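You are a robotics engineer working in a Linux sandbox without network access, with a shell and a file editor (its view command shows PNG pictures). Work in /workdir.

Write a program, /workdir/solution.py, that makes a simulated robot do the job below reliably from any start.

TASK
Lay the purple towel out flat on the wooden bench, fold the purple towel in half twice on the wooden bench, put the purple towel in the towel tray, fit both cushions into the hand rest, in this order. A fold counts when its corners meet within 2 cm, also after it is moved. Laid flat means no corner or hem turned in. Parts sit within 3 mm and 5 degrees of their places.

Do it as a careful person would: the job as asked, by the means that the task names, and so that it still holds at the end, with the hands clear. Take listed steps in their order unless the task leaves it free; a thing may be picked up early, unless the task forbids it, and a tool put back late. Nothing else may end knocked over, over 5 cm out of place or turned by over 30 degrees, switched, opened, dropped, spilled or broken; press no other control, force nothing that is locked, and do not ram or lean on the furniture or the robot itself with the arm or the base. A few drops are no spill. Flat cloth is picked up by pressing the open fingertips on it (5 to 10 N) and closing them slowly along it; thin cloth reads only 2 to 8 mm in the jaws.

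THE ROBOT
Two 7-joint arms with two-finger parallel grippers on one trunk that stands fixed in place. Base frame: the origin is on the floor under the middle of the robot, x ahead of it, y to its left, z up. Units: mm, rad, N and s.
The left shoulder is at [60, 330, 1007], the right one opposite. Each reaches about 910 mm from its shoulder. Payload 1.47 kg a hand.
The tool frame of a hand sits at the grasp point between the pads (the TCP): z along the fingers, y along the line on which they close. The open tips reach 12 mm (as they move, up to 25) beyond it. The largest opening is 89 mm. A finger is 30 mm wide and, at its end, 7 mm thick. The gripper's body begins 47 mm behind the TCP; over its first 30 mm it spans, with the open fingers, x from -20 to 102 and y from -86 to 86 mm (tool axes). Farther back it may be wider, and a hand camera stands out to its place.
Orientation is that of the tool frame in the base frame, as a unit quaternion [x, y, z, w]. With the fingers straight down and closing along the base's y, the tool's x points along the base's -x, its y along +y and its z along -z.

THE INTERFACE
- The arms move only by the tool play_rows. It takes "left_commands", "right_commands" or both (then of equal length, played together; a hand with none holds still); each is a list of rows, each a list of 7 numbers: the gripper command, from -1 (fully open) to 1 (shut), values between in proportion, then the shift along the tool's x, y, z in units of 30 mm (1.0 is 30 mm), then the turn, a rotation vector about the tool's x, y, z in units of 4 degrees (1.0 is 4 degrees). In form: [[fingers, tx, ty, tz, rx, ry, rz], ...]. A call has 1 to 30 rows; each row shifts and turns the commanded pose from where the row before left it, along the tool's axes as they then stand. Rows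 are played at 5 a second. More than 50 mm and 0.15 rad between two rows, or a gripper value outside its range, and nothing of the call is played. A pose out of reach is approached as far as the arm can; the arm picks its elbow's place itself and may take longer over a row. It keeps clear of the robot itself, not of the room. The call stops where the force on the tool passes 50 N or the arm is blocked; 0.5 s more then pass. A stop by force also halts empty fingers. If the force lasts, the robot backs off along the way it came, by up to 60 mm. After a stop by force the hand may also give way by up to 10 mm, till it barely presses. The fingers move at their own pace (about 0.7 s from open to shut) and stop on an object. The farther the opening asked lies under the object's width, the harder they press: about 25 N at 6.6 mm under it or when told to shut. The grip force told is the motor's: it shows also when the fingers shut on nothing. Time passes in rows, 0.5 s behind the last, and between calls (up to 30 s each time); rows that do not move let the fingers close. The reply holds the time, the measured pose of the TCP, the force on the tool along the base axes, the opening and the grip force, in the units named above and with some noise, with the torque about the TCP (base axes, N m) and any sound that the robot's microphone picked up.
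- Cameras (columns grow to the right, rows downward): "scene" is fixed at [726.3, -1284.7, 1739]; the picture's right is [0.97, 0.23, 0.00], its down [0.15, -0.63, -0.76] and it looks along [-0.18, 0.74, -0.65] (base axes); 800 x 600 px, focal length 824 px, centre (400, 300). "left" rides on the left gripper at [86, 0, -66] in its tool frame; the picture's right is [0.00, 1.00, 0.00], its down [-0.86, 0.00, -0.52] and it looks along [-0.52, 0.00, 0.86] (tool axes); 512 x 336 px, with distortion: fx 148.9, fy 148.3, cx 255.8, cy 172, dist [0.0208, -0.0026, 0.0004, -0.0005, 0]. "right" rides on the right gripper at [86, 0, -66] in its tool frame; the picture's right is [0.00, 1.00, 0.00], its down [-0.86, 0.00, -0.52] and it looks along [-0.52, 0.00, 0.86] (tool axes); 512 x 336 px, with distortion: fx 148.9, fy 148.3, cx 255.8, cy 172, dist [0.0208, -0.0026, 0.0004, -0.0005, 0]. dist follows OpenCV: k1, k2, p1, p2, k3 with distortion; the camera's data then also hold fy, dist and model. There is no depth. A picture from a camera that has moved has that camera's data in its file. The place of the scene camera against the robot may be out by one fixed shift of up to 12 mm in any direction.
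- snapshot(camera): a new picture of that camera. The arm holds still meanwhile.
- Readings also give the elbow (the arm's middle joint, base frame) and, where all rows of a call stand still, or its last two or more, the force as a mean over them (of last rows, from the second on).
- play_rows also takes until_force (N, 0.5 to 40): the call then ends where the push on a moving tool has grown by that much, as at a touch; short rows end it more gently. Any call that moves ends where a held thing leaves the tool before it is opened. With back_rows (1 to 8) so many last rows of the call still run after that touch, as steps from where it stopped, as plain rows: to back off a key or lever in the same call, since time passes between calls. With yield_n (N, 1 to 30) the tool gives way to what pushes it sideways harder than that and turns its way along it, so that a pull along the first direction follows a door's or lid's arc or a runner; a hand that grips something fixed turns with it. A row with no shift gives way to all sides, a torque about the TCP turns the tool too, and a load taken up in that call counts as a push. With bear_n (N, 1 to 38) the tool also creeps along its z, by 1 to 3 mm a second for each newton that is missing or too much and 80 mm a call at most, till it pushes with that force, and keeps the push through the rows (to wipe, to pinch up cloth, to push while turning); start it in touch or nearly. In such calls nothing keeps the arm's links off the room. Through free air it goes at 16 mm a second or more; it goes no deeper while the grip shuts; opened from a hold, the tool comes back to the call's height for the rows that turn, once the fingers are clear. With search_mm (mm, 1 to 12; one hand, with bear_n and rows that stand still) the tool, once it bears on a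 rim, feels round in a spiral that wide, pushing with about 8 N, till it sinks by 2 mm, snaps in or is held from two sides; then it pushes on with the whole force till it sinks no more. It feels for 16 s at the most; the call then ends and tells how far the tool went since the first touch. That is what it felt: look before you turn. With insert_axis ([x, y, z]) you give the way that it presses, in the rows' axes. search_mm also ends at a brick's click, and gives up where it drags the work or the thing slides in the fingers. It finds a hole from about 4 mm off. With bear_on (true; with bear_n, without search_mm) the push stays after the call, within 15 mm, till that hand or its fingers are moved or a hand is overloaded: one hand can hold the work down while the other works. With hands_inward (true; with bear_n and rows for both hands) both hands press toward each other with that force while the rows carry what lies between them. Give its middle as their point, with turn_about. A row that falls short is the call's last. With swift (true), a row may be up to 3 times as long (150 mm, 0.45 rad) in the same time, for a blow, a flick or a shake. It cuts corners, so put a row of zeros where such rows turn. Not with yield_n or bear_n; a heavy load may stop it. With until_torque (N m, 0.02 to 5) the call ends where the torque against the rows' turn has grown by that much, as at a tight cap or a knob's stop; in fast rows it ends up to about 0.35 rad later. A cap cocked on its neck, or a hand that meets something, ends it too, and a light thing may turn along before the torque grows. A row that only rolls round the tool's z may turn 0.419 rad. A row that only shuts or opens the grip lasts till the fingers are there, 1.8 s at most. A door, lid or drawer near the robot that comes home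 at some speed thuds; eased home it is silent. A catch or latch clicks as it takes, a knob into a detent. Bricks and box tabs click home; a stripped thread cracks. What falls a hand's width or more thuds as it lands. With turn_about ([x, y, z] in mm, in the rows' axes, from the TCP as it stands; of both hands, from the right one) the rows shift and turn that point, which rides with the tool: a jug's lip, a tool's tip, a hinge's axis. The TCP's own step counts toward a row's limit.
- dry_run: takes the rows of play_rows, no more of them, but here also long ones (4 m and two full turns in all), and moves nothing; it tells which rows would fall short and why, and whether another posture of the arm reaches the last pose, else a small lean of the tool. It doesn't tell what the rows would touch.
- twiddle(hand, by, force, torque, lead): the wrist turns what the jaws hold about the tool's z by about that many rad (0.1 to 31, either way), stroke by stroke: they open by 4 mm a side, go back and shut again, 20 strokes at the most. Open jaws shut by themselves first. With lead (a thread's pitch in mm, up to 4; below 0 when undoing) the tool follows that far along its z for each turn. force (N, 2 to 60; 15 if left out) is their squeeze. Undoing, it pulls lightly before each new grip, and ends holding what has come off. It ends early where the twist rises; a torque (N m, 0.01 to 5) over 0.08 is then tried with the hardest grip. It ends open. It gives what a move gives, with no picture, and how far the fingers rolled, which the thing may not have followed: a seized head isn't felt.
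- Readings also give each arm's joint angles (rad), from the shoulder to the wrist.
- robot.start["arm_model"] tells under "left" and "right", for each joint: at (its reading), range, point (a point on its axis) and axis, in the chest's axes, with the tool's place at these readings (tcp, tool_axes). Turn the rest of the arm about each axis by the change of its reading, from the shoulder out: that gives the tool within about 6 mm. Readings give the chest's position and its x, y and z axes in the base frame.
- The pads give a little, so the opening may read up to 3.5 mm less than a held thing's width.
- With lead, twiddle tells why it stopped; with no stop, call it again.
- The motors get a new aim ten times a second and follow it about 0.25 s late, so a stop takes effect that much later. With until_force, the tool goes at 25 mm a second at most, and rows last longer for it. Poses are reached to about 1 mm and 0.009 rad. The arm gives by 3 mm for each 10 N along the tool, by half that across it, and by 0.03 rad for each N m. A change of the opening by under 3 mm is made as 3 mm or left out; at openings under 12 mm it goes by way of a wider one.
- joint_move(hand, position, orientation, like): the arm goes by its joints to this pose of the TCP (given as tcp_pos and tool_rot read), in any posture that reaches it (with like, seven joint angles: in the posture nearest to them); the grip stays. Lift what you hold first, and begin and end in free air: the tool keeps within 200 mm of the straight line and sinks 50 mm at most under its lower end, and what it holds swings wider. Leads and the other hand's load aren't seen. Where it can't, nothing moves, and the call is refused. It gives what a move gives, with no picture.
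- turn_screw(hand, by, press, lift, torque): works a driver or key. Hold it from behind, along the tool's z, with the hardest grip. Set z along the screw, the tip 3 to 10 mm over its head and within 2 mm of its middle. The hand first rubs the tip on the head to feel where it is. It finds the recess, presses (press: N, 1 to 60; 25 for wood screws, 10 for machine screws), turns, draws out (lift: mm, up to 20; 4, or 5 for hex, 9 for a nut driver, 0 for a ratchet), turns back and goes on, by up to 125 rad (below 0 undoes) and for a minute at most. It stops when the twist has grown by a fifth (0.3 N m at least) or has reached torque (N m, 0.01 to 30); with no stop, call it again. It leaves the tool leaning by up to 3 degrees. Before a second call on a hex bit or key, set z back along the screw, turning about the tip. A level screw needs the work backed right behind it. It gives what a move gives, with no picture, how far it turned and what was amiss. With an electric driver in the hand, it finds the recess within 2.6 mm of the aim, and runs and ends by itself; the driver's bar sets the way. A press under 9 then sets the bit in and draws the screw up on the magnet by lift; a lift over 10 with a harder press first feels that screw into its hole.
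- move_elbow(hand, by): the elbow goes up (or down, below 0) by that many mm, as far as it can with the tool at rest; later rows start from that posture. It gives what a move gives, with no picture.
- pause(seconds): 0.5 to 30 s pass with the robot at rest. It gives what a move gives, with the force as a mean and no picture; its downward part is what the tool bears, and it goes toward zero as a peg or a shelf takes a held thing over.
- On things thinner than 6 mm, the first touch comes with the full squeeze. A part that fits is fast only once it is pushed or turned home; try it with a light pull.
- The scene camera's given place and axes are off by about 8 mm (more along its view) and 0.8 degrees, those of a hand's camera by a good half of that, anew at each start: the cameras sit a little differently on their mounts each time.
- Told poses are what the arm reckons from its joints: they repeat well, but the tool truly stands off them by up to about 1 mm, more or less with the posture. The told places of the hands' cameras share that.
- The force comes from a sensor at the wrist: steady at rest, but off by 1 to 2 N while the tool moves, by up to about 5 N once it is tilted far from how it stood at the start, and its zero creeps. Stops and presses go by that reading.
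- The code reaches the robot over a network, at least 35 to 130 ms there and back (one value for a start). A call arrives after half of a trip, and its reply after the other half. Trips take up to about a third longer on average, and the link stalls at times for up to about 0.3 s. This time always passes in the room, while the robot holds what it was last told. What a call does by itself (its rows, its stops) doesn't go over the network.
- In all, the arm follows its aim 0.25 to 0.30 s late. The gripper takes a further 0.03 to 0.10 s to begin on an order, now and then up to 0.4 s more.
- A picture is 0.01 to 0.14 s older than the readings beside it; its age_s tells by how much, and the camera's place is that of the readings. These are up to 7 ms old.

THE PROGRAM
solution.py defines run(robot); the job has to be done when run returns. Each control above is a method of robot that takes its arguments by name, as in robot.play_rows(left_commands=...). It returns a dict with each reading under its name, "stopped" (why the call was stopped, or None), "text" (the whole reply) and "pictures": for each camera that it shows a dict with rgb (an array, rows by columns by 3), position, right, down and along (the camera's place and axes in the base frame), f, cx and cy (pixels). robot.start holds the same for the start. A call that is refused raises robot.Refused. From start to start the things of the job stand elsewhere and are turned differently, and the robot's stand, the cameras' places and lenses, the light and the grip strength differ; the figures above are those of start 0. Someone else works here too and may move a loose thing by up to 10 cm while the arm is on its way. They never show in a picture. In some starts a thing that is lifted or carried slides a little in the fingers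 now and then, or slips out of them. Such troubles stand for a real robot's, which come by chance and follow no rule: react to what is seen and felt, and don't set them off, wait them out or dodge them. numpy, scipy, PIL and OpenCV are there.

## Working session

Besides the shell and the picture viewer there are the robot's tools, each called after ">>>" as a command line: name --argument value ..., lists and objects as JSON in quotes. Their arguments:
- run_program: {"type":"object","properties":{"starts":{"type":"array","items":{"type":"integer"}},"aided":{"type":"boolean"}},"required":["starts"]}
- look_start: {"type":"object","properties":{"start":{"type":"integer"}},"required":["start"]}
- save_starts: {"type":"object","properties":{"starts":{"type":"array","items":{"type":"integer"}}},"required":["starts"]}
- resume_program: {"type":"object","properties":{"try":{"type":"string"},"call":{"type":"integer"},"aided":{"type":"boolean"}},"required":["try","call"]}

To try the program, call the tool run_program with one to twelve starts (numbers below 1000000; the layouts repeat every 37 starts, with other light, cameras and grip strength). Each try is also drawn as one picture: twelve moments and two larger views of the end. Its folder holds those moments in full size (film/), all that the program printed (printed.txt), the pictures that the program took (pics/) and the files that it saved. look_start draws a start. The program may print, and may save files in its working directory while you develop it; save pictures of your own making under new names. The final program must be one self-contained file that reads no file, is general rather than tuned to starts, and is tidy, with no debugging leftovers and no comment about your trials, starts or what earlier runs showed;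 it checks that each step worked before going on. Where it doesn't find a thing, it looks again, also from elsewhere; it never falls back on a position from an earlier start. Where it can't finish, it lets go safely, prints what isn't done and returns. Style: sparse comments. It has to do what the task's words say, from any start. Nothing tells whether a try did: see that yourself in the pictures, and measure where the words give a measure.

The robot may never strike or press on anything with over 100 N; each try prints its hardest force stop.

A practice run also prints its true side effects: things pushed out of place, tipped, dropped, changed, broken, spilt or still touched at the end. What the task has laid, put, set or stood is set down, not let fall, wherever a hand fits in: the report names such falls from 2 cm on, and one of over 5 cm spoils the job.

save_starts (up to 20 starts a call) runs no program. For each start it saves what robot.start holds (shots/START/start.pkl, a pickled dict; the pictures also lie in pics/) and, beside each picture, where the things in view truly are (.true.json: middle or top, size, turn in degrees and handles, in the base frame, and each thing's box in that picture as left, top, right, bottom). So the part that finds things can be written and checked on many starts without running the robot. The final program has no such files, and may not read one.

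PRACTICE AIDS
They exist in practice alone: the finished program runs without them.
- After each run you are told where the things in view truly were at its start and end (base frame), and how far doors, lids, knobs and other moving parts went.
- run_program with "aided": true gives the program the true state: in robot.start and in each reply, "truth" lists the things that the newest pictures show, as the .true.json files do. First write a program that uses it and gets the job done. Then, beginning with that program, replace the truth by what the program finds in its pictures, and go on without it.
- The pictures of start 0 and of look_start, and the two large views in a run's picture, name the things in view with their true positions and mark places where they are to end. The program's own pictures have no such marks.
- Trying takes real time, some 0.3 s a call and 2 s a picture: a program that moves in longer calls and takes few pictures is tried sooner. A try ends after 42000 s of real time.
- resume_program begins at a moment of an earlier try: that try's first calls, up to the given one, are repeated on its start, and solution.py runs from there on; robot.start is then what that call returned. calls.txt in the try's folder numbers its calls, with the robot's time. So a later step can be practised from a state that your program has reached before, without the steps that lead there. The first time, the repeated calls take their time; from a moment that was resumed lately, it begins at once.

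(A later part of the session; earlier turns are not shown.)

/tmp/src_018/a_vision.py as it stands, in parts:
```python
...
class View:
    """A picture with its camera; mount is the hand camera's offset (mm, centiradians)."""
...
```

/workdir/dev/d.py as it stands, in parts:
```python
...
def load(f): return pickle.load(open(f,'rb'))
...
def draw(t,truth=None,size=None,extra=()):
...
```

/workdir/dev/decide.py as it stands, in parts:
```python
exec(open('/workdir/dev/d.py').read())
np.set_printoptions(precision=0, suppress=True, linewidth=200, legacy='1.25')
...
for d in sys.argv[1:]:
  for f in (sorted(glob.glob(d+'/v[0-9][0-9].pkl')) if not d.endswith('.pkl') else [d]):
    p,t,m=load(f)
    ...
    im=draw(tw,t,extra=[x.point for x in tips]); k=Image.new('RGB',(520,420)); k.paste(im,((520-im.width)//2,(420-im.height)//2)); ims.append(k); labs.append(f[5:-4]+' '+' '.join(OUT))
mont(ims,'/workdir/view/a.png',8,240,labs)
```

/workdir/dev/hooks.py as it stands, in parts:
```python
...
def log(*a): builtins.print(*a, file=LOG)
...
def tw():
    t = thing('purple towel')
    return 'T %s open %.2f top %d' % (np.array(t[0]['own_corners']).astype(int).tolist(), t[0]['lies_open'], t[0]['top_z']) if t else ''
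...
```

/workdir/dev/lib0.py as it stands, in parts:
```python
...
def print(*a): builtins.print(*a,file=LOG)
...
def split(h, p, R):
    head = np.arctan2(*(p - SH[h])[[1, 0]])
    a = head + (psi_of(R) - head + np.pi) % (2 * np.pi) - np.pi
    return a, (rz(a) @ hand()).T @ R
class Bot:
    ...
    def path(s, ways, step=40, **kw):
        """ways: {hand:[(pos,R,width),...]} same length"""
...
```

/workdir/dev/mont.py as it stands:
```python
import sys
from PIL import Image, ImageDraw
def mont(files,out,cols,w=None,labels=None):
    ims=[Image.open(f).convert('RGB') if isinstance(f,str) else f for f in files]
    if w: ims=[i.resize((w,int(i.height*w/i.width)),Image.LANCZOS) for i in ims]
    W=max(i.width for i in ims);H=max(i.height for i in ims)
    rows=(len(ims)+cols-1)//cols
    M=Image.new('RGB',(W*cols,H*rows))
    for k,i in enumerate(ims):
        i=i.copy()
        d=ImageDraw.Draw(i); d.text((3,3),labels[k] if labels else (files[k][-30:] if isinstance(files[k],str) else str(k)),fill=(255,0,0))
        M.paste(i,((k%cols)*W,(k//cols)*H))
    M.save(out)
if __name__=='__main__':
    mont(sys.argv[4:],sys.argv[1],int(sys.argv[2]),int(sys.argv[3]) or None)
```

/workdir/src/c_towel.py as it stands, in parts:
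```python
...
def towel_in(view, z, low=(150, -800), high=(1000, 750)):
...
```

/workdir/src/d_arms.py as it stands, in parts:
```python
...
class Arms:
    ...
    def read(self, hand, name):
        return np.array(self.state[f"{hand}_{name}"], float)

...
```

>>> run_program --starts '[4,30,9,16,33,12,20,25]' --aided true

```text
start 4: the program ran to its end; ended at 270 s after 127 calls; force stops 1, the hardest at 50 N; side effects: none; picture: runs/020_start4/film.png
truly, at the start (base frame, mm): purple towel middle [471.0, 96.0, 762.0], its own corners [[378.0, 136.0, 743.0], [474.0, 37.0, 743.0], [587.0, 61.0, 743.0], [430.0, 242.0, 744.0]], 29% lying open; wooden bench top [680.0, -195.0, 740.0], turned 90.0 degrees; mani tray top [464.0, -558.0, 744.0], turned -90.0 degrees; hand rest middle [750.0, -472.0, 769.0], turned -101.0 degrees; cushion middle [645.0, -480.0, 756.0], turned -90.0 degrees; cushion middle [643.0, -588.0, 756.0], turned -89.0 degrees; towel tray middle [464.0, -558.0, 751.0], turned -90.0 degrees
truly, at the end (base frame, mm): purple towel middle [492.0, -6.0, 746.0], its own corners [[426.0, 186.0, 758.0], [429.0, -203.0, 756.0], [433.0, -203.0, 744.0], [431.0, 193.0, 747.0]], 52% lying open; wooden bench top [680.0, -195.0, 740.0], turned 90.0 degrees; mani tray top [464.0, -558.0, 744.0], turned -90.0 degrees; hand rest middle [750.0, -472.0, 769.0], turned -101.0 degrees; cushion middle [645.0, -480.0, 756.0], turned -90.0 degrees; cushion middle [643.0, -588.0, 756.0], turned -89.0 degrees; towel tray middle [464.0, -558.0, 751.0], turned -90.0 degrees

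start 30: the program ran to its end; ended at 288 s after 134 calls; force stops 1, the hardest at 60 N; side effects: none; picture: runs/020_start30/film.png
truly, at the start (base frame, mm): purple towel middle [411.0, 406.0, 762.0], its own corners [[328.0, 467.0, 743.0], [403.0, 351.0, 743.0], [521.0, 369.0, 745.0], [405.0, 560.0, 744.0]], 29% lying open; wooden bench top [630.0, 5.0, 740.0], turned 90.0 degrees; mani tray top [398.0, -371.0, 744.0], turned -93.0 degrees; hand rest middle [704.0, -290.0, 769.0], turned 78.0 degrees; cushion middle [588.0, -241.0, 756.0], turned -91.0 degrees; cushion middle [588.0, -423.0, 756.0], turned -89.0 degrees; towel tray middle [398.0, -371.0, 751.0], turned -93.0 degrees
truly, at the end (base frame, mm): purple towel middle [547.0, 69.0, 744.0], its own corners [[700.0, 247.0, 747.0], [583.0, 11.0, 743.0], [388.0, -110.0, 744.0], [429.0, 261.0, 745.0]], 89% lying open; wooden bench top [630.0, 5.0, 740.0], turned 90.0 degrees; mani tray top [398.0, -371.0, 744.0], turned -93.0 degrees; hand rest middle [704.0, -290.0, 769.0], turned 78.0 degrees; cushion middle [588.0, -241.0, 756.0], turned -91.0 degrees; cushion middle [588.0, -423.0, 756.0], turned -89.0 degrees

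start 9: the program ran to its end; ended at 319 s after 127 calls; force stops 0; side effects: none; picture: runs/020_start9/film.png
truly, at the start (base frame, mm): purple towel middle [481.0, 165.0, 761.0], its own corners [[418.0, 242.0, 743.0], [457.0, 109.0, 743.0], [576.0, 89.0, 743.0], [512.0, 314.0, 744.0]], 29% lying open; wooden bench top [730.0, -145.0, 740.0], turned 90.0 degrees; mani tray top [487.0, -515.0, 744.0], turned -93.0 degrees; hand rest middle [835.0, -424.0, 769.0], turned -178.0 degrees; cushion middle [689.0, -468.0, 756.0], turned -87.0 degrees; cushion middle [698.0, -580.0, 756.0], turned 22.0 degrees; towel tray middle [487.0, -515.0, 751.0], turned -93.0 degrees
truly, at the end (base frame, mm): purple towel middle [495.0, 111.0, 750.0], its own corners [[479.0, 24.0, 760.0], [494.0, 234.0, 743.0], [568.0, -28.0, 745.0], [682.0, 158.0, 754.0]], 43% lying open; wooden bench top [730.0, -145.0, 740.0], turned 90.0 degrees; mani tray top [487.0, -515.0, 744.0], turned -93.0 degrees; hand rest middle [835.0, -424.0, 769.0], turned -178.0 degrees; cushion middle [689.0, -468.0, 756.0], turned -87.0 degrees; cushion middle [698.0, -580.0, 756.0], turned 22.0 degrees; towel tray middle [487.0, -515.0, 751.0], turned -93.0 degrees

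start 16: the program ran to its end; ended at 279 s after 134 calls; force stops 0; side effects: none; picture: runs/020_start16/film.png
truly, at the start (base frame, mm): purple towel middle [400.0, 134.0, 762.0], its own corners [[333.0, 208.0, 743.0], [382.0, 80.0, 743.0], [503.0, 82.0, 743.0], [409.0, 282.0, 743.0]], 28% lying open; wooden bench top [630.0, -195.0, 740.0], turned 90.0 degrees; mani tray top [402.0, -545.0, 744.0], turned -86.0 degrees; hand rest middle [733.0, -640.0, 769.0], turned 99.0 degrees; cushion middle [608.0, -466.0, 756.0], turned 1.0 degrees; cushion middle [614.0, -581.0, 756.0], turned -93.0 degrees; towel tray middle [402.0, -545.0, 751.0], turned -86.0 degrees
truly, at the end (base frame, mm): purple towel middle [482.0, -73.0, 756.0], its own corners [[344.0, 7.0, 744.0], [513.0, -67.0, 748.0], [466.0, -30.0, 743.0], [493.0, -203.0, 743.0]], 34% lying open; wooden bench top [630.0, -195.0, 740.0], turned 90.0 degrees; mani tray top [402.0, -545.0, 744.0], turned -86.0 degrees; hand rest middle [733.0, -640.0, 769.0], turned 99.0 degrees; cushion middle [608.0, -466.0, 756.0], turned 1.0 degrees; cushion middle [614.0, -581.0, 756.0], turned -93.0 degrees; towel tray middle [402.0, -545.0, 751.0], turned -86.0 degrees

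start 33: the program ran to its end; ended at 291 s after 130 calls; force stops 2, the hardest at 59 N; side effects: none; picture: runs/020_start33/film.png
truly, at the start (base frame, mm): purple towel middle [500.0, 375.0, 762.0], its own corners [[429.0, 444.0, 743.0], [489.0, 320.0, 743.0], [604.0, 308.0, 743.0], [468.0, 460.0, 748.0]], 26% lying open; wooden bench top [730.0, 5.0, 740.0], turned 90.0 degrees; mani tray top [506.0, -354.0, 744.0], turned -92.0 degrees; hand rest middle [838.0, -376.0, 769.0], turned 74.0 degrees; cushion middle [725.0, -272.0, 756.0], turned -95.0 degrees; cushion middle [719.0, -387.0, 756.0], turned -82.0 degrees; towel tray middle [506.0, -354.0, 751.0], turned -92.0 degrees
truly, at the end (base frame, mm): purple towel middle [501.0, 28.0, 751.0], its own corners [[469.0, -145.0, 745.0], [420.0, 94.0, 743.0], [470.0, 254.0, 743.0], [391.0, -24.0, 743.0]], 42% lying open; wooden bench top [730.0, 5.0, 740.0], turned 90.0 degrees; mani tray top [506.0, -354.0, 744.0], turned -92.0 degrees; hand rest middle [838.0, -376.0, 769.0], turned 74.0 degrees; cushion middle [725.0, -272.0, 756.0], turned -95.0 degrees; cushion middle [719.0, -387.0, 756.0], turned -82.0 degrees; towel tray middle [506.0, -354.0, 751.0], turned -92.0 degrees

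start 12: the program ran to its end; ended at 285 s after 128 calls; force stops 2, the hardest at 51 N; side effects: none; picture: runs/020_start12/film.png
truly, at the start (base frame, mm): purple towel middle [409.0, 280.0, 763.0], its own corners [[319.0, 326.0, 743.0], [415.0, 227.0, 743.0], [528.0, 258.0, 743.0], [356.0, 355.0, 748.0]], 25% lying open; wooden bench top [630.0, -45.0, 740.0], turned 90.0 degrees; mani tray top [398.0, -410.0, 744.0], turned -96.0 degrees; hand rest middle [728.0, -335.0, 769.0], turned -54.0 degrees; cushion middle [595.0, -330.0, 756.0], turned -90.0 degrees; cushion middle [603.0, -497.0, 756.0], turned -94.0 degrees; towel tray middle [398.0, -410.0, 751.0], turned -96.0 degrees
truly, at the end (base frame, mm): purple towel middle [491.0, 162.0, 755.0], its own corners [[538.0, 219.0, 743.0], [458.0, 262.0, 773.0], [341.0, 32.0, 746.0], [532.0, 119.0, 743.0]], 41% lying open; wooden bench top [630.0, -45.0, 740.0], turned 90.0 degrees; mani tray top [398.0, -410.0, 744.0], turned -96.0 degrees; hand rest middle [728.0, -335.0, 769.0], turned -54.0 degrees; cushion middle [595.0, -330.0, 756.0], turned -90.0 degrees; cushion middle [603.0, -497.0, 756.0], turned -94.0 degrees; towel tray middle [398.0, -410.0, 751.0], turned -96.0 degrees

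start 20: the program ran to its end; ended at 276 s after 144 calls; force stops 0; side effects: none; picture: runs/020_start20/film.png
truly, at the start (base frame, mm): purple towel middle [448.0, 138.0, 762.0], its own corners [[400.0, 226.0, 743.0], [420.0, 87.0, 743.0], [536.0, 58.0, 748.0], [446.0, 228.0, 752.0]], 25% lying open; wooden bench top [680.0, -195.0, 740.0], turned 90.0 degrees; mani tray top [449.0, -532.0, 744.0], turned -94.0 degrees; hand rest middle [791.0, -572.0, 769.0], turned -56.0 degrees; cushion middle [638.0, -462.0, 756.0], turned -91.0 degrees; cushion middle [649.0, -565.0, 756.0], turned -100.0 degrees; towel tray middle [449.0, -532.0, 751.0], turned -94.0 degrees
truly, at the end (base frame, mm): purple towel middle [449.0, -528.0, 761.0], its own corners [[545.0, -602.0, 747.0], [501.0, -543.0, 747.0], [457.0, -590.0, 747.0], [540.0, -607.0, 749.0]], 26% lying open; wooden bench top [680.0, -195.0, 740.0], turned 90.0 degrees; mani tray top [467.0, -533.0, 744.0], turned -94.0 degrees; hand rest middle [791.0, -572.0, 769.0], turned -56.0 degrees; cushion middle [638.0, -462.0, 756.0], turned -91.0 degrees; cushion middle [649.0, -565.0, 756.0], turned -100.0 degrees; towel tray middle [467.0, -533.0, 751.0], turned -94.0 degrees

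start 25: the program ran to its end; ended at 292 s after 128 calls; force stops 2, the hardest at 59 N; side effects: none; picture: runs/020_start25/film.png
truly, at the start (base frame, mm): purple towel middle [521.0, 302.0, 762.0], its own corners [[451.0, 373.0, 743.0], [503.0, 247.0, 743.0], [623.0, 245.0, 749.0], [531.0, 454.0, 744.0]], 29% lying open; wooden bench top [680.0, -95.0, 740.0], turned 90.0 degrees; mani tray top [459.0, -466.0, 744.0], turned -91.0 degrees; hand rest middle [780.0, -383.0, 769.0], turned 72.0 degrees; cushion middle [663.0, -371.0, 756.0], turned -92.0 degrees; cushion middle [650.0, -528.0, 756.0], turned -69.0 degrees; towel tray middle [459.0, -466.0, 751.0], turned -91.0 degrees
truly, at the end (base frame, mm): purple towel middle [487.0, 126.0, 769.0], its own corners [[434.0, 70.0, 762.0], [475.0, 56.0, 743.0], [477.0, 125.0, 743.0], [417.0, 146.0, 743.0]], 17% lying open; wooden bench top [680.0, -95.0, 740.0], turned 90.0 degrees; mani tray top [459.0, -466.0, 744.0], turned -91.0 degrees; hand rest middle [780.0, -383.0, 769.0], turned 72.0 degrees; cushion middle [663.0, -371.0, 756.0], turned -92.0 degrees; cushion middle [650.0, -528.0, 756.0], turned -69.0 degrees
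```

```bash
cd /workdir && python3 dev/sm.py 020 | grep -v '^$' | cut -c1-240; grep -h "survey\|^\* place" runs/020_*/log.txt | paste - - 
```

```text
== 020_start4
place {'ops': 11}
[10] v01 0.30 dragL sh(8.0/7)
[21] v02 0.43 spread sh(4.4/28,6.0/22)
[33] v03 0.87 spreadF sh(3.6/9,4.4/28)
[47] v04 1.00 open 1.00 z[13, 4, 5, 10] [402 280 399 274] 5.2 1.02 sh(4.4/28,4.4/28)
[61] v05 0.51 pairs [-3, 7, 9] [0, 2, 13] [405 140 413. 127] 7.8 1.01
[63] v06 0.52 pairs [-3, 7, 9] [0, 2, 13] [409 142 416 129] 7.2 0.53 dragR^ sh(5.6/6) ![68] ['stopped in row 22 (right hand): the force on the tool passed its limit at 50 N (the readings are fro
[73] v07 0.24 dragL sh(2.8/28) ![78] ['stopped in row 9 (left hand): the held thing left the tool; the commanded pose is now the measured o
[82] v08 0.26 dragL sh(4.4/28)
[92] v09 0.49 spread sh(6.4/22,4.4/28)
[105] v10 0.58 spreadF sh(3.2/8,5.2/8)
[117] v11 1.00 open 0.99 z[5, 7, 4, 15] [401 277 398 277] 4.6 1.01 sh(4.4/28,4.8/27)
STOWED False
 [127] end t=269.6 wall=2416
== 020_start9
place {'inset': 60, 'ops': 11}
[10] v01 0.29 dragL sh(8.0/25)
[21] v02 0.53 spread sh(5.6/6,4.1/28)
[33] v03 0.74 spread sh(4.1/28,1.5/6)
[42] v04 0.75 dragL^ sh(3.2/7)
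[53] v05 0.43 dragL^ sh(3.2/12)
[64] v06 0.42 dragL^ sh(3.2/13)
[75] v07 0.45 spreadF sh(3.6/5,4.1/7)
[87] v08 0.98 open 0.99 z[4, 5, 3, 8] [404 281 399. 267] 9.0 1.0 spreadF sh(5.2/7,2.8/4) ![93] ['stopped in row 4 (right hand): the held thing left the tool; the commanded pose is now the measured 
[101] v09 0.45 dragL sh(2.4/13) ![106] ['stopped in row 8 (left hand): the held thing left the tool; the commanded pose is now the measured 
[110] v10 0.45 dragL sh(3.2/6)
[120] v11 0.28 dragL sh(4.8/8)
STOWED False
 [127] end t=318.8 wall=2626
== 020_start12
place {'astride': 9, 'depth': 52, 'ops': 11}
[9] v01 0.27 dragL sh(7.2/3)
[20] v02 0.50 spread sh(4.4/21,6.0/13)
[34] v03 0.85 [360 281 308 281] 15.0 0.86 dragL^ sh(4.0/5)
[45] v04 0.38 dragL^ sh(4.0/13)
[56] v05 0.42 dragR^ sh(3.6/22) ![61] ['stopped in row 23 (right hand): the force on the tool passed its limit at 51 N (the readings are fro
[67] v06 0.28 dragL sh(3.6/5)
[77] v07 0.35 dragR^ sh(3.6/7) ![83] ['stopped in row 20 (right hand): the force on the tool passed its limit at 50 N (the readings are fro swivel right 31.
[90] v08 0.26 dragL sh(4.0/6)
[100] v09 0.41 dragL sh(3.6/6)
[111] v10 0.39 dragL sh(3.6/7)
[121] v11 0.48 dragL sh(3.2/21) ![128] ['stopped in row 3 (left hand): the held thing left the tool; the commanded pose is now the measured 
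STOWED False
 [128] end t=284.6 wall=2326
== 020_start16
place {'astride': 9, 'inset': 60, 'aside': 20, 'ops': 11}
[10] v01 0.29 dragL sh(4.4/24)
[21] v02 0.57 dragL sh(4.4/24)
[31] v03 0.49 dragL^ sh(3.6/7)
[44] v04 0.46 spreadF sh(4.0/24,3.6/6)
[56] v05 0.85 spreadF sh(6.8/14,3.6/7)
[70] v06 0.95 open 0.94 z[4, 3, 8, 9] spreadF sh(3.2/8,4.4/24)
[82] v07 1.00 open 0.99 z[6, 16, 3, 3] [391 280 397 281] 7.3 1.02 sh(4.8/24,4.4/15)
[97] v08 0.51 pairs [-9, 0, 10] [0, 0, 6] [397 138 410 143] 4.6 1.01 sh(8.4/24)
[112] v09 0.25 spread 41 rel [[4, -4], [0, 0], [0, 0], [10, 37]] z[16, 9, 3, 27] [219 133 193. 140] 6.0 0.96 [219 133 193. 140] 6.0 0.5
[114] v10 0.28 spread 41 rel [[4, -4], [0, 0], [0, 0], [10, 37]] z[16, 9, 3, 27] [228 141 202 147] 6.7 0.28 dragL^ sh(3.6/24)
[127] v11 0.42 dragL sh(4.4/24)
STOWED False
 [134] end t=279.4 wall=2352
== 020_start20
place {'inset': 60, 'depth': 52, 'ops': 11}
[10] v01 0.26 dragL sh(0.0/22)
[19] v02 0.26 dragL sh(0.0/23)
[28] v03 0.27 dragL sh(5.9/14)
[39] v04 0.54 spread sh(5.1/7,6.2/10)
[51] v05 0.81 spreadF sh(3.5/9,3.9/7)
[64] v06 1.00 open 1.00 z[5, 3, 3, 10] [394 280. 399. 275] 4.5 1.01 sh(4.3/28,4.3/28)
[78] v07 0.51 pairs [-8, 4, 11] [-4, 0, 12] [402 142 407 142] 4.0 1.01 sh(9.8/28)
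[95] v08 0.25 spread 16 rel [[-3, -7], [-5, 0], [0, 0], [6, 6]] z[15, 9, 3, 25] [204 138 197 141] 6.8 0.94 sh(9.0/28)
[107] v09 0.25 spread 13 rel [[-11, -7], [-6, 0], [0, 0], [-10, 1]] z[15, 9, 3, 22] [200 137 196 140] 4.6 0.94 sh(8.6/27)
[118] v10 0.25 spread 15 rel [[-13, -8], [-7, -1], [0, 0], [-13, -2]] z[15, 9, 3, 21] [200 140. 198 144. ] 4.7 0.95 sh(17.6/28) ha(17.2/27) ab(9.0/28)
[137] v11 0.38
STOWED True
R final spread 89 rel [[0, 0], [-44, 59], [-88, 12], [-5, -5]] z [7, 7, 7, 9] at [ 510.8 -585.5]
 [144] end t=275.9 wall=2454
== 020_start25
place {'astride': 9, 'aside': 20, 'depth': 52, 'ops': 11}
[11] v01 0.29 dragL sh(5.5/18)
[24] v02 0.58 dragL^ sh(1.7/27)
[33] v03 0.58 dragL^ sh(4.1/27)
[44] v04 0.40 dragL^ sh(3.1/27)
[55] v05 0.47 dragL^ sh(2.9/27)
[66] v06 0.44 dragL^ sh(2.9/8) ![73] ['stopped in row 9 (left hand): the held thing left the tool; the commanded pose is now the measured o
[78] v07 0.57 dragR^ sh(4.1/5) ![84] ['stopped in row 22 (left hand): the force on the tool passed its limit at 59 N (the readings are from
[89] v08 0.26 dragL sh(8.4/27)
[99] v09 0.32 dragL^ sh(2.9/27)
[110] v10 0.41 dragL^ sh(5.3/7)
[121] v11 0.43 dragR^ sh(4.3/5) ![126] ['stopped in row 23 (left hand): the force on the tool passed its limit at 59 N (the readings are fro
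STOWED False
 [128] end t=291.7 wall=2284
== 020_start30
place {'astride': 9, 'cap': 400, 'ops': 11}
[11] v01 0.29 dragL sh(3.2/24)
[24] v02 0.59 dragL sh(4.0/24)
[34] v03 0.40 dragL^ sh(4.5/24)
[46] v04 0.47 dragL sh(3.5/7)
[56] v05 0.36 dragR^ sh(3.2/24) ![62] ['stopped in row 22 (left hand): the force on the tool passed its limit at 60 N (the readings are from
[68] v06 0.21 pairs [34, -29, -10] [-33, -13, 0] dragL sh(4.5/24)
[78] v07 0.34 dragL sh(4.8/3)
[88] v08 0.28 dragL^ sh(2.9/24)
[99] v09 0.45 spreadF sh(3.5/10,7.7/17)
[112] v10 0.68 spreadF sh(3.5/5,4.0/7)
[124] v11 0.82 spreadF sh(3.5/24,6.7/16)
STOWED False
 [134] end t=287.9 wall=2565
== 020_start33
place {'aside': 20, 'cap': 400, 'ops': 11}
[12] v01 0.27 dragL sh(8.0/5)
[23] v02 0.57 spread sh(4.8/13,0.0/18)
[32] v03 0.58 dragL^ sh(3.2/5) ![39] ['stopped in row 8 (left hand): the held thing left the tool; the commanded pose is now the measured o
[44] v04 0.35 dragL sh(4.8/14)
[56] v05 0.28 dragL^ sh(4.0/22)
[68] v06 0.50 dragL sh(3.2/3)
[78] v07 0.46 dragR^ sh(3.6/4) ![84] ['stopped in row 22 (left hand): the force on the tool passed its limit at 58 N (the readings are from
[90] v08 0.26 dragL sh(4.4/4)
[101] v09 0.26 dragR^ sh(3.6/7) ![106] ['stopped in row 22 (left hand): the force on the tool passed its limit at 59 N (the readings are fro
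[112] v10 0.30 dragL sh(3.6/9)
[122] v11 0.33 dragL^ sh(4.0/7)
STOWED False
 [130] end t=290.5 wall=2313
* survey [ 510. -129.] 740.0	* place [565.  30.] -240.0
* survey [ 510. -129.] 739.8	* place [565.   0.] -426.0
* survey [ 510. -129.] 740.0	* place [565.   0.] -414.0
* survey [ 510. -129.] 739.9	* place [565.   0.] -327.0
* survey [ 510. -129.] 740.0	* place [565.  72.] -198.0
* survey [ 510. -129.] 739.7	* place [565.  39.] -231.0
* survey [ 510. -129.] 739.8	* place [565.   0.] -369.0
* survey [ 510. -129.] 740.5	* place [565.   0.] -372.0
```

```bash
cd /workdir && cat > dev/views.py <<'E'
exec(open('/workdir/dev/d.py').read())
import re
# usage: views.py cols width rundir...   (one row per run, labelled with the op that followed)
ims=[];labs=[];cols=int(sys.argv[1])
for d in sys.argv[3:]:
    fs=sorted(glob.glob(d+'/v[0-9][0-9].pkl')) if not d.endswith('.pkl') else [d]
    for f in fs:
        p,t,m=load(f); v=View(p,m); tw=towel_in(v,745)
        if tw is None: continue
        L=open(os.path.dirname(f)+'/log.txt').read().split('look '+f[-7:-4])[1].split(' look v')[0]
        op=re.search(r'\* (drag|spread) .*',L); pts=[]; lab=''
        if op:
            l=op.group(0); pts=[np.array(x.replace(',',' ').split(),float) for x in re.findall(r'\[([-\d., ]+)\]',l)]
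            if 'drag' in l: pts=pts[:1]; lab='drag'+l[7].upper()+('' if l.endswith('True') else '^')
            else: lab='spr'+('F' if l.endswith('True') else '')
        im=draw(tw,t,extra=pts); c=Image.new('RGB',(500,420)); c.paste(im,((500-im.width)//2,(420-im.height)//2))
        ims.append(c); labs.append(f[14 if f[0]=='/' else 9:-4].replace('start','')+' %s %s'%(lab,tw.middle.astype(int)))
    while len(fs)>1 and len(ims)%cols: ims.append(Image.new('RGB',(500,420))); labs.append('')
mont(ims,'/workdir/view/a.png',cols,int(sys.argv[2]),labs)
E
python3 dev/views.py 11 180 runs/020_start{4,9,12,16,20,25,30,33}
```

```text
(no output)
```

View /workdir/view/a.png

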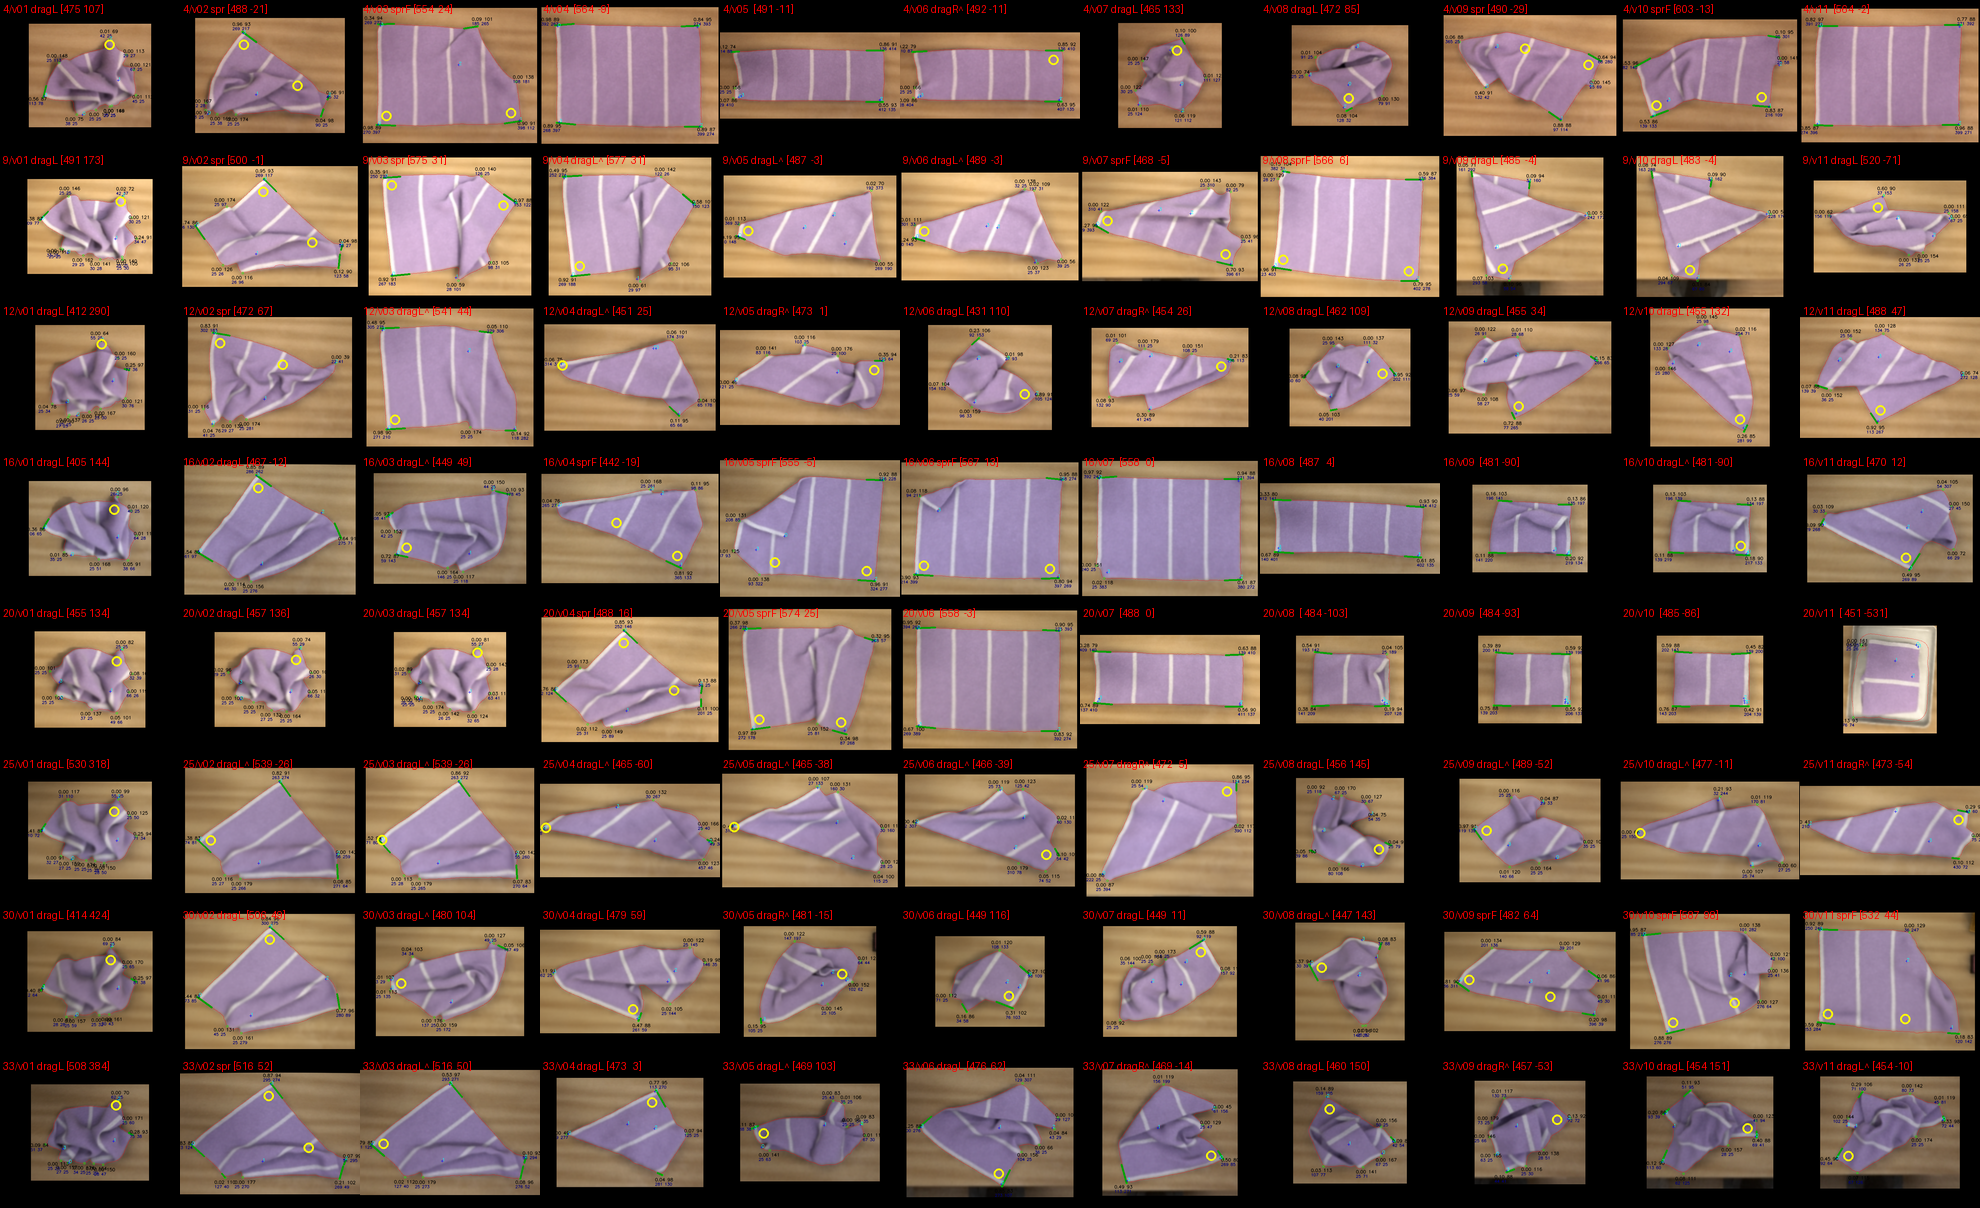

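```bash
cd /workdir && which gcc cc g++ clang tcc; python3 -c "import numba" 2>&1 | tail -1; cat > /tmp/f4.py <<'E'
import re,glob,numpy as np
for d in sorted(glob.glob('/workdir/runs/020_*')):
    L=[l for l in open(d+'/log.txt') if re.match(r'\[\d+\] (press|shut|lifted|dragged|laid|mid|taut|hang)',l) or 'left the tool' in l]
    out=''
    for i,l in enumerate(L):
        if 'TXT' in l: out+=' SLIP'; continue
        t=float(re.search(r't=([\d.]+)',l).group(1)); k=l.split()[1]
        g=[m for m in re.findall(r'w([\d.]+) g(\d+)',l) if float(m[0])<30]
        if k=='press': t0=t; out+=' |'
        elif k=='shut': out+=' %.1fs '%(t-t0)+','.join('%s/%s'%m for m in g)
        elif k in('lifted','dragged','mid'): out+='>'+','.join('%s/%s'%m for m in g)
    print(d[14:],out)
E
python3 /tmp/f4.py; grep -A3 "TXT\[62\]" runs/020_start30/log.txt | cut -c1-300
```

```text
ModuleNotFoundError: No module named 'numba'
020_start12  | 7.4s 7.2/3>4.0/21 | 2.4s 4.4/21,6.0/13>4.4/22,4.8/21 | 6.5s 4.0/5>3.6/4 | 2.4s 4.0/13>3.6/21 | 2.4s 3.6/22>2.8/21 | 6.5s 3.6/5>3.6/5 | 6.4s 3.6/7>3.6/7 | 6.4s 4.0/6>3.2/5 | 2.0s 3.6/6>3.6/6 | 6.4s 3.6/7>2.8/6 | 2.6s 3.2/21>3.2/21 SLIP
020_start16  | 3.2s 4.4/24>3.6/24 | 2.3s 4.4/24>4.4/24 | 6.4s 3.6/7>3.2/6 | 6.4s 4.0/24,3.6/6>3.6/24,3.6/5 | 6.4s 6.8/14,3.6/7>5.2/23,3.2/5 | 6.4s 3.2/8,4.4/24>3.2/7,4.0/24 | 2.4s 4.8/24,4.4/15>4.8/24,3.2/24 | 2.2s 8.4/24>8.0/23 | 2.4s 3.6/24>2.8/24 | 2.4s 4.4/24>4.4/24
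020_start20  | 2.2s 0.0/22 | 2.2s 0.0/23 | 7.2s 5.9/14>3.9/27 | 6.4s 5.1/7,6.2/10>3.9/28,4.3/28 | 6.4s 3.5/9,3.9/7>3.1/8,3.9/7 | 2.4s 4.3/28,4.3/28>4.3/28,4.3/28 | 2.4s 9.8/28>7.4/23 34.8s 9.0/28 57.9s 8.6/27 77.2s 17.6/28
020_start25  | 2.1s 5.5/18>4.8/16 | 2.2s 1.7/27 | 3.0s 4.1/27>4.1/27 | 2.8s 3.1/27>3.1/27 | 3.3s 2.9/27>2.9/27 | 6.5s 2.9/8 SLIP>0.0/0 | 6.5s 4.1/5>3.6/5 | 2.2s 8.4/27>7.2/23 | 2.3s 2.9/27>2.4/27 | 7.3s 5.3/7>5.3/7 | 6.5s 4.3/5>2.4/27
020_start30  | 2.7s 3.2/24>2.9/24 | 2.4s 4.0/24>4.0/24 | 2.4s 4.5/24>4.5/24 | 6.4s 3.5/7>3.2/7 | 2.0s 3.2/24>2.4/24 | 2.5s 4.5/24>4.0/24 | 6.4s 4.8/3>2.9/24 | 2.4s 2.9/24>2.9/23 | 6.5s 3.5/10,7.7/17>3.5/10,5.1/24 | 6.4s 3.5/5,4.0/7>3.5/5,3.5/6 | 2.4s 3.5/24,6.7/16>3.2/24,3.5/24
020_start33  | 7.2s 8.0/5>7.2/3 | 2.2s 4.8/13,0.0/18 | 6.4s 3.2/5 SLIP>0.0/18 | 2.0s 4.8/14>4.8/14 | 2.4s 4.0/22>3.6/22 | 6.4s 3.2/3>3.2/3 | 6.4s 3.6/4>3.2/4 | 6.4s 4.4/4>4.0/3 | 6.4s 3.6/7>3.2/7 | 6.4s 3.6/9>2.8/21 | 6.4s 4.0/7>3.6/7
020_start4  | 7.4s 8.0/7>7.6/7 | 2.4s 4.4/28,6.0/22>4.0/28,4.8/19 | 6.4s 3.6/9,4.4/28>3.6/9,4.4/28 | 2.4s 4.4/28,4.4/28>4.4/28,4.4/28 | 6.3s 5.6/6>3.2/28 | 1.8s 2.8/28 SLIP>0.0/21 | 2.4s 4.4/28>3.6/28 | 2.4s 6.4/22,4.4/28>5.6/19,4.0/27 | 6.4s 3.2/8,5.2/8>3.2/7,3.6/28 | 2.3s 4.4/28,4.8/27>4.4/28,4.8/28
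020_start9  | 2.9s 8.0/25>7.1/23 | 6.5s 5.6/6,4.1/28>5.6/5,3.6/27 | 6.5s 4.1/28,1.5/6 | 6.5s 3.2/7>3.2/7 | 6.5s 3.2/12>3.2/12 | 6.5s 3.2/13>3.2/12 | 6.5s 3.6/5,4.1/7>3.6/5,4.1/6 | 6.5s 5.2/7,2.8/4 SLIP>5.2/7,0.0/23 | 6.5s 2.4/13 SLIP>0.0/1 | 6.4s 3.2/6>3.2/6 | 6.5s 4.8/8>4.3/8
   TXT[62] ['stopped in row 22 (left hand): the force on the tool passed its limit at 60 N (the readings are from after the stop) (hand on the other arm); the commanded pose is now the measured one']
[62] dragged t=122.2 wall=990 r [ 463.8  134.9 1136.     3.     6.1   11.9] sw10 F[-0.3  1.5 -0.7] w2.4 g24
       T [[465, 138, 1124], [407, 57, 753], [443, 74, 746], [410, 113, 877]] open 0.12 top 1124
[64] released t=125.2 wall=1017which: no gcc in (/usr/local/sbin:/usr/local/bin:/usr/sbin:/usr/bin:/sbin:/bin)
which: no cc in (/usr/local/sbin:/usr/local/bin:/usr/sbin:/usr/bin:/sbin:/bin)
which: no g++ in (/usr/local/sbin:/usr/local/bin:/usr/sbin:/usr/bin:/sbin:/bin)
which: no clang in (/usr/local/sbin:/usr/local/bin:/usr/sbin:/usr/bin:/sbin:/bin)
which: no tcc in (/usr/local/sbin:/usr/local/bin:/usr/sbin:/usr/bin:/sbin:/bin)
```

```bash
cd /workdir && ls runs/020_start20/s*.png; python3 dev/mont.py view/a.png 3 620 runs/020_start20/s0*.png; sed -n '/look v08/,$p' runs/020_start20/log.txt | grep -v "^\* \(raise\|sides\)" | sed -e 's/t=[0-9.]* wall=[0-9]*//' -e 's/  */ /g' -e 's/open .*//' | cut -c1-130 | awk '/^ T/{print p " " $0; p=""; next} {if(p)print p; p=$0} END{print p}' | cut -c1-210
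```

```text
runs/020_start20/s01_shut.png
runs/020_start20/s02_shut.png
runs/020_start20/s03_shut.png
runs/020_start20/s04_hang.png
runs/020_start20/s05_up.png
[95] look v08 area 0.25 [([416, -203], 0.56), ([543, -204], 0.0), ([553, -198], 0.04), ([557, -7], 0.39), ([415, 0], 0.33)]  T [[418, -204, 755], [416, -197, 749], [421, -197, 743], [427, -191, 765]] 
[98] down r [ 484. -190. 768.5 -0.9 0.5 15.2] sw1 F[0.6 0. 2.7] w69.8 g1  T [[421, -204, 755], [420, -197, 749], [424, -197, 743], [427, -189, 765]] 
[100] shut r [ 484.4 -176.7 772.1 -0.2 0.3 35.3] sw4 F[ 0.4 -0.2 7.7] w9.0 g28  T [[424, -192, 761], [428, -185, 753], [433, -185, 744], [426, -181, 774]] 
[103] released r [ 483.4 -200.7 823.1 -0.7 0.5 34.9] sw1 F[ 1.1 0.1 -0.5] w64.4 g0  T [[419, -192, 755], [424, -185, 749], [430, -185, 743], [420, -184, 762]] 
[107] look v09 area 0.25 [([415, -193], 0.62), ([552, -193], 0.8), ([557, 2], 0.11), ([416, 7], 0.39)]  T [[419, -192, 755], [424, -185, 749], [430, -185, 743], [420, -184, 762]] 
[110] down r [ 483.3 -180. 768.4 -0.3 0. 14.9] sw0 F[ 0.1 -0.2 2.3] w69.8 g0  T [[419, -192, 755], [424, -185, 749], [430, -185, 743], [420, -184, 762]] 
[112] shut r [ 484.7 -165.7 772.3 -0.6 0.5 35.5] sw3 F[1. 0.4 5.6] w8.6 g27  T [[426, -182, 765], [431, -175, 756], [436, -175, 744], [424, -174, 769]] 
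[115] released r [ 484.4 -189.7 824.1 -0.6 0.4 35. ] sw0 F[ 1.7 -0.1 0. ] w63.6 g0  T [[420, -185, 755], [426, -178, 749], [433, -177, 743], [420, -179, 761]] 
[118] look v10 area 0.25 [([414, -185], 0.66), ([555, -188], 0.66), ([559, 9], 0.3), ([415, 14], 0.76)]  T [[420, -185, 755], [426, -178, 749], [433, -177, 743], [420, -179, 761]] 
[122] down r [ 484.5 -173.2 768.5 -0.5 0.1 15.1] sw0 F[ 0.7 -0.8 1.4] w69.8 g0  T [[420, -185, 755], [426, -178, 749], [433, -177, 743], [420, -179, 761]] 
[124] shut r [ 485. -159. 771.1 -0.2 0.2 35.2] sw0 F[1.6 0.3 2.6] w17.6 g28  T [[431, -183, 757], [435, -175, 753], [444, -172, 744], [424, -172, 781]] 
[126] hang r [485.5 -50.1 982.2 -0.3 0.2 19.9] sw0 F[ 1.3 -0.1 -0.7] w17.2 g27  T [[433, -67, 995], [432, -66, 973], [431, -59, 813], [423, -56, 995]] 
[129] above r [ 363.6 -527.3 985.7 85.6 -14.9 1.1] sw4 F[ 1. -0.1 -0.5] w9.0 g28  T [[395, -560, 983], [393, -561, 966], [400, -598, 819], [369, -591, 997]] 
[130] in r [ 510.3 -537.4 778.8 86.1 -25.1 1.2] sw9 F[-1.2 0.3 7.4] w9.0 g28  T [[537, -580, 770], [499, -543, 745], [454, -588, 747], [531, -593, 778]] 
[132] released r [ 533.8 -538. 833.3 86. -24.9 1.7] sw9 F[ 0.5 0.1 -0.5] w63.6 g0  T [[545, -602, 747], [501, -543, 747], [457, -590, 747], [540, -607, 749]] 
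[137] look v11 area 0.38 [([540, -451], 0.0), ([540, -453], 0.0), ([352, -430], 0.12)]  T [[545, -602, 747], [501, -543, 747], [457, -590, 747], [540, -607, 749]] 
STOWED True
R final spread 89 rel [[0, 0], [-44, 59], [-88, 12], [-5, -5]] z [7, 7, 7, 9] at [ 510.8 -585.5]
[144] end r [ 551.1 -646. 873.8 -60. -0.1 0.1] sw1 F[ 0.8 -0.6 -0.2] w88.5 g0  T [[545, -602, 747], [501, -543, 747], [457, -590, 747], [540, -607, 749]] 
```

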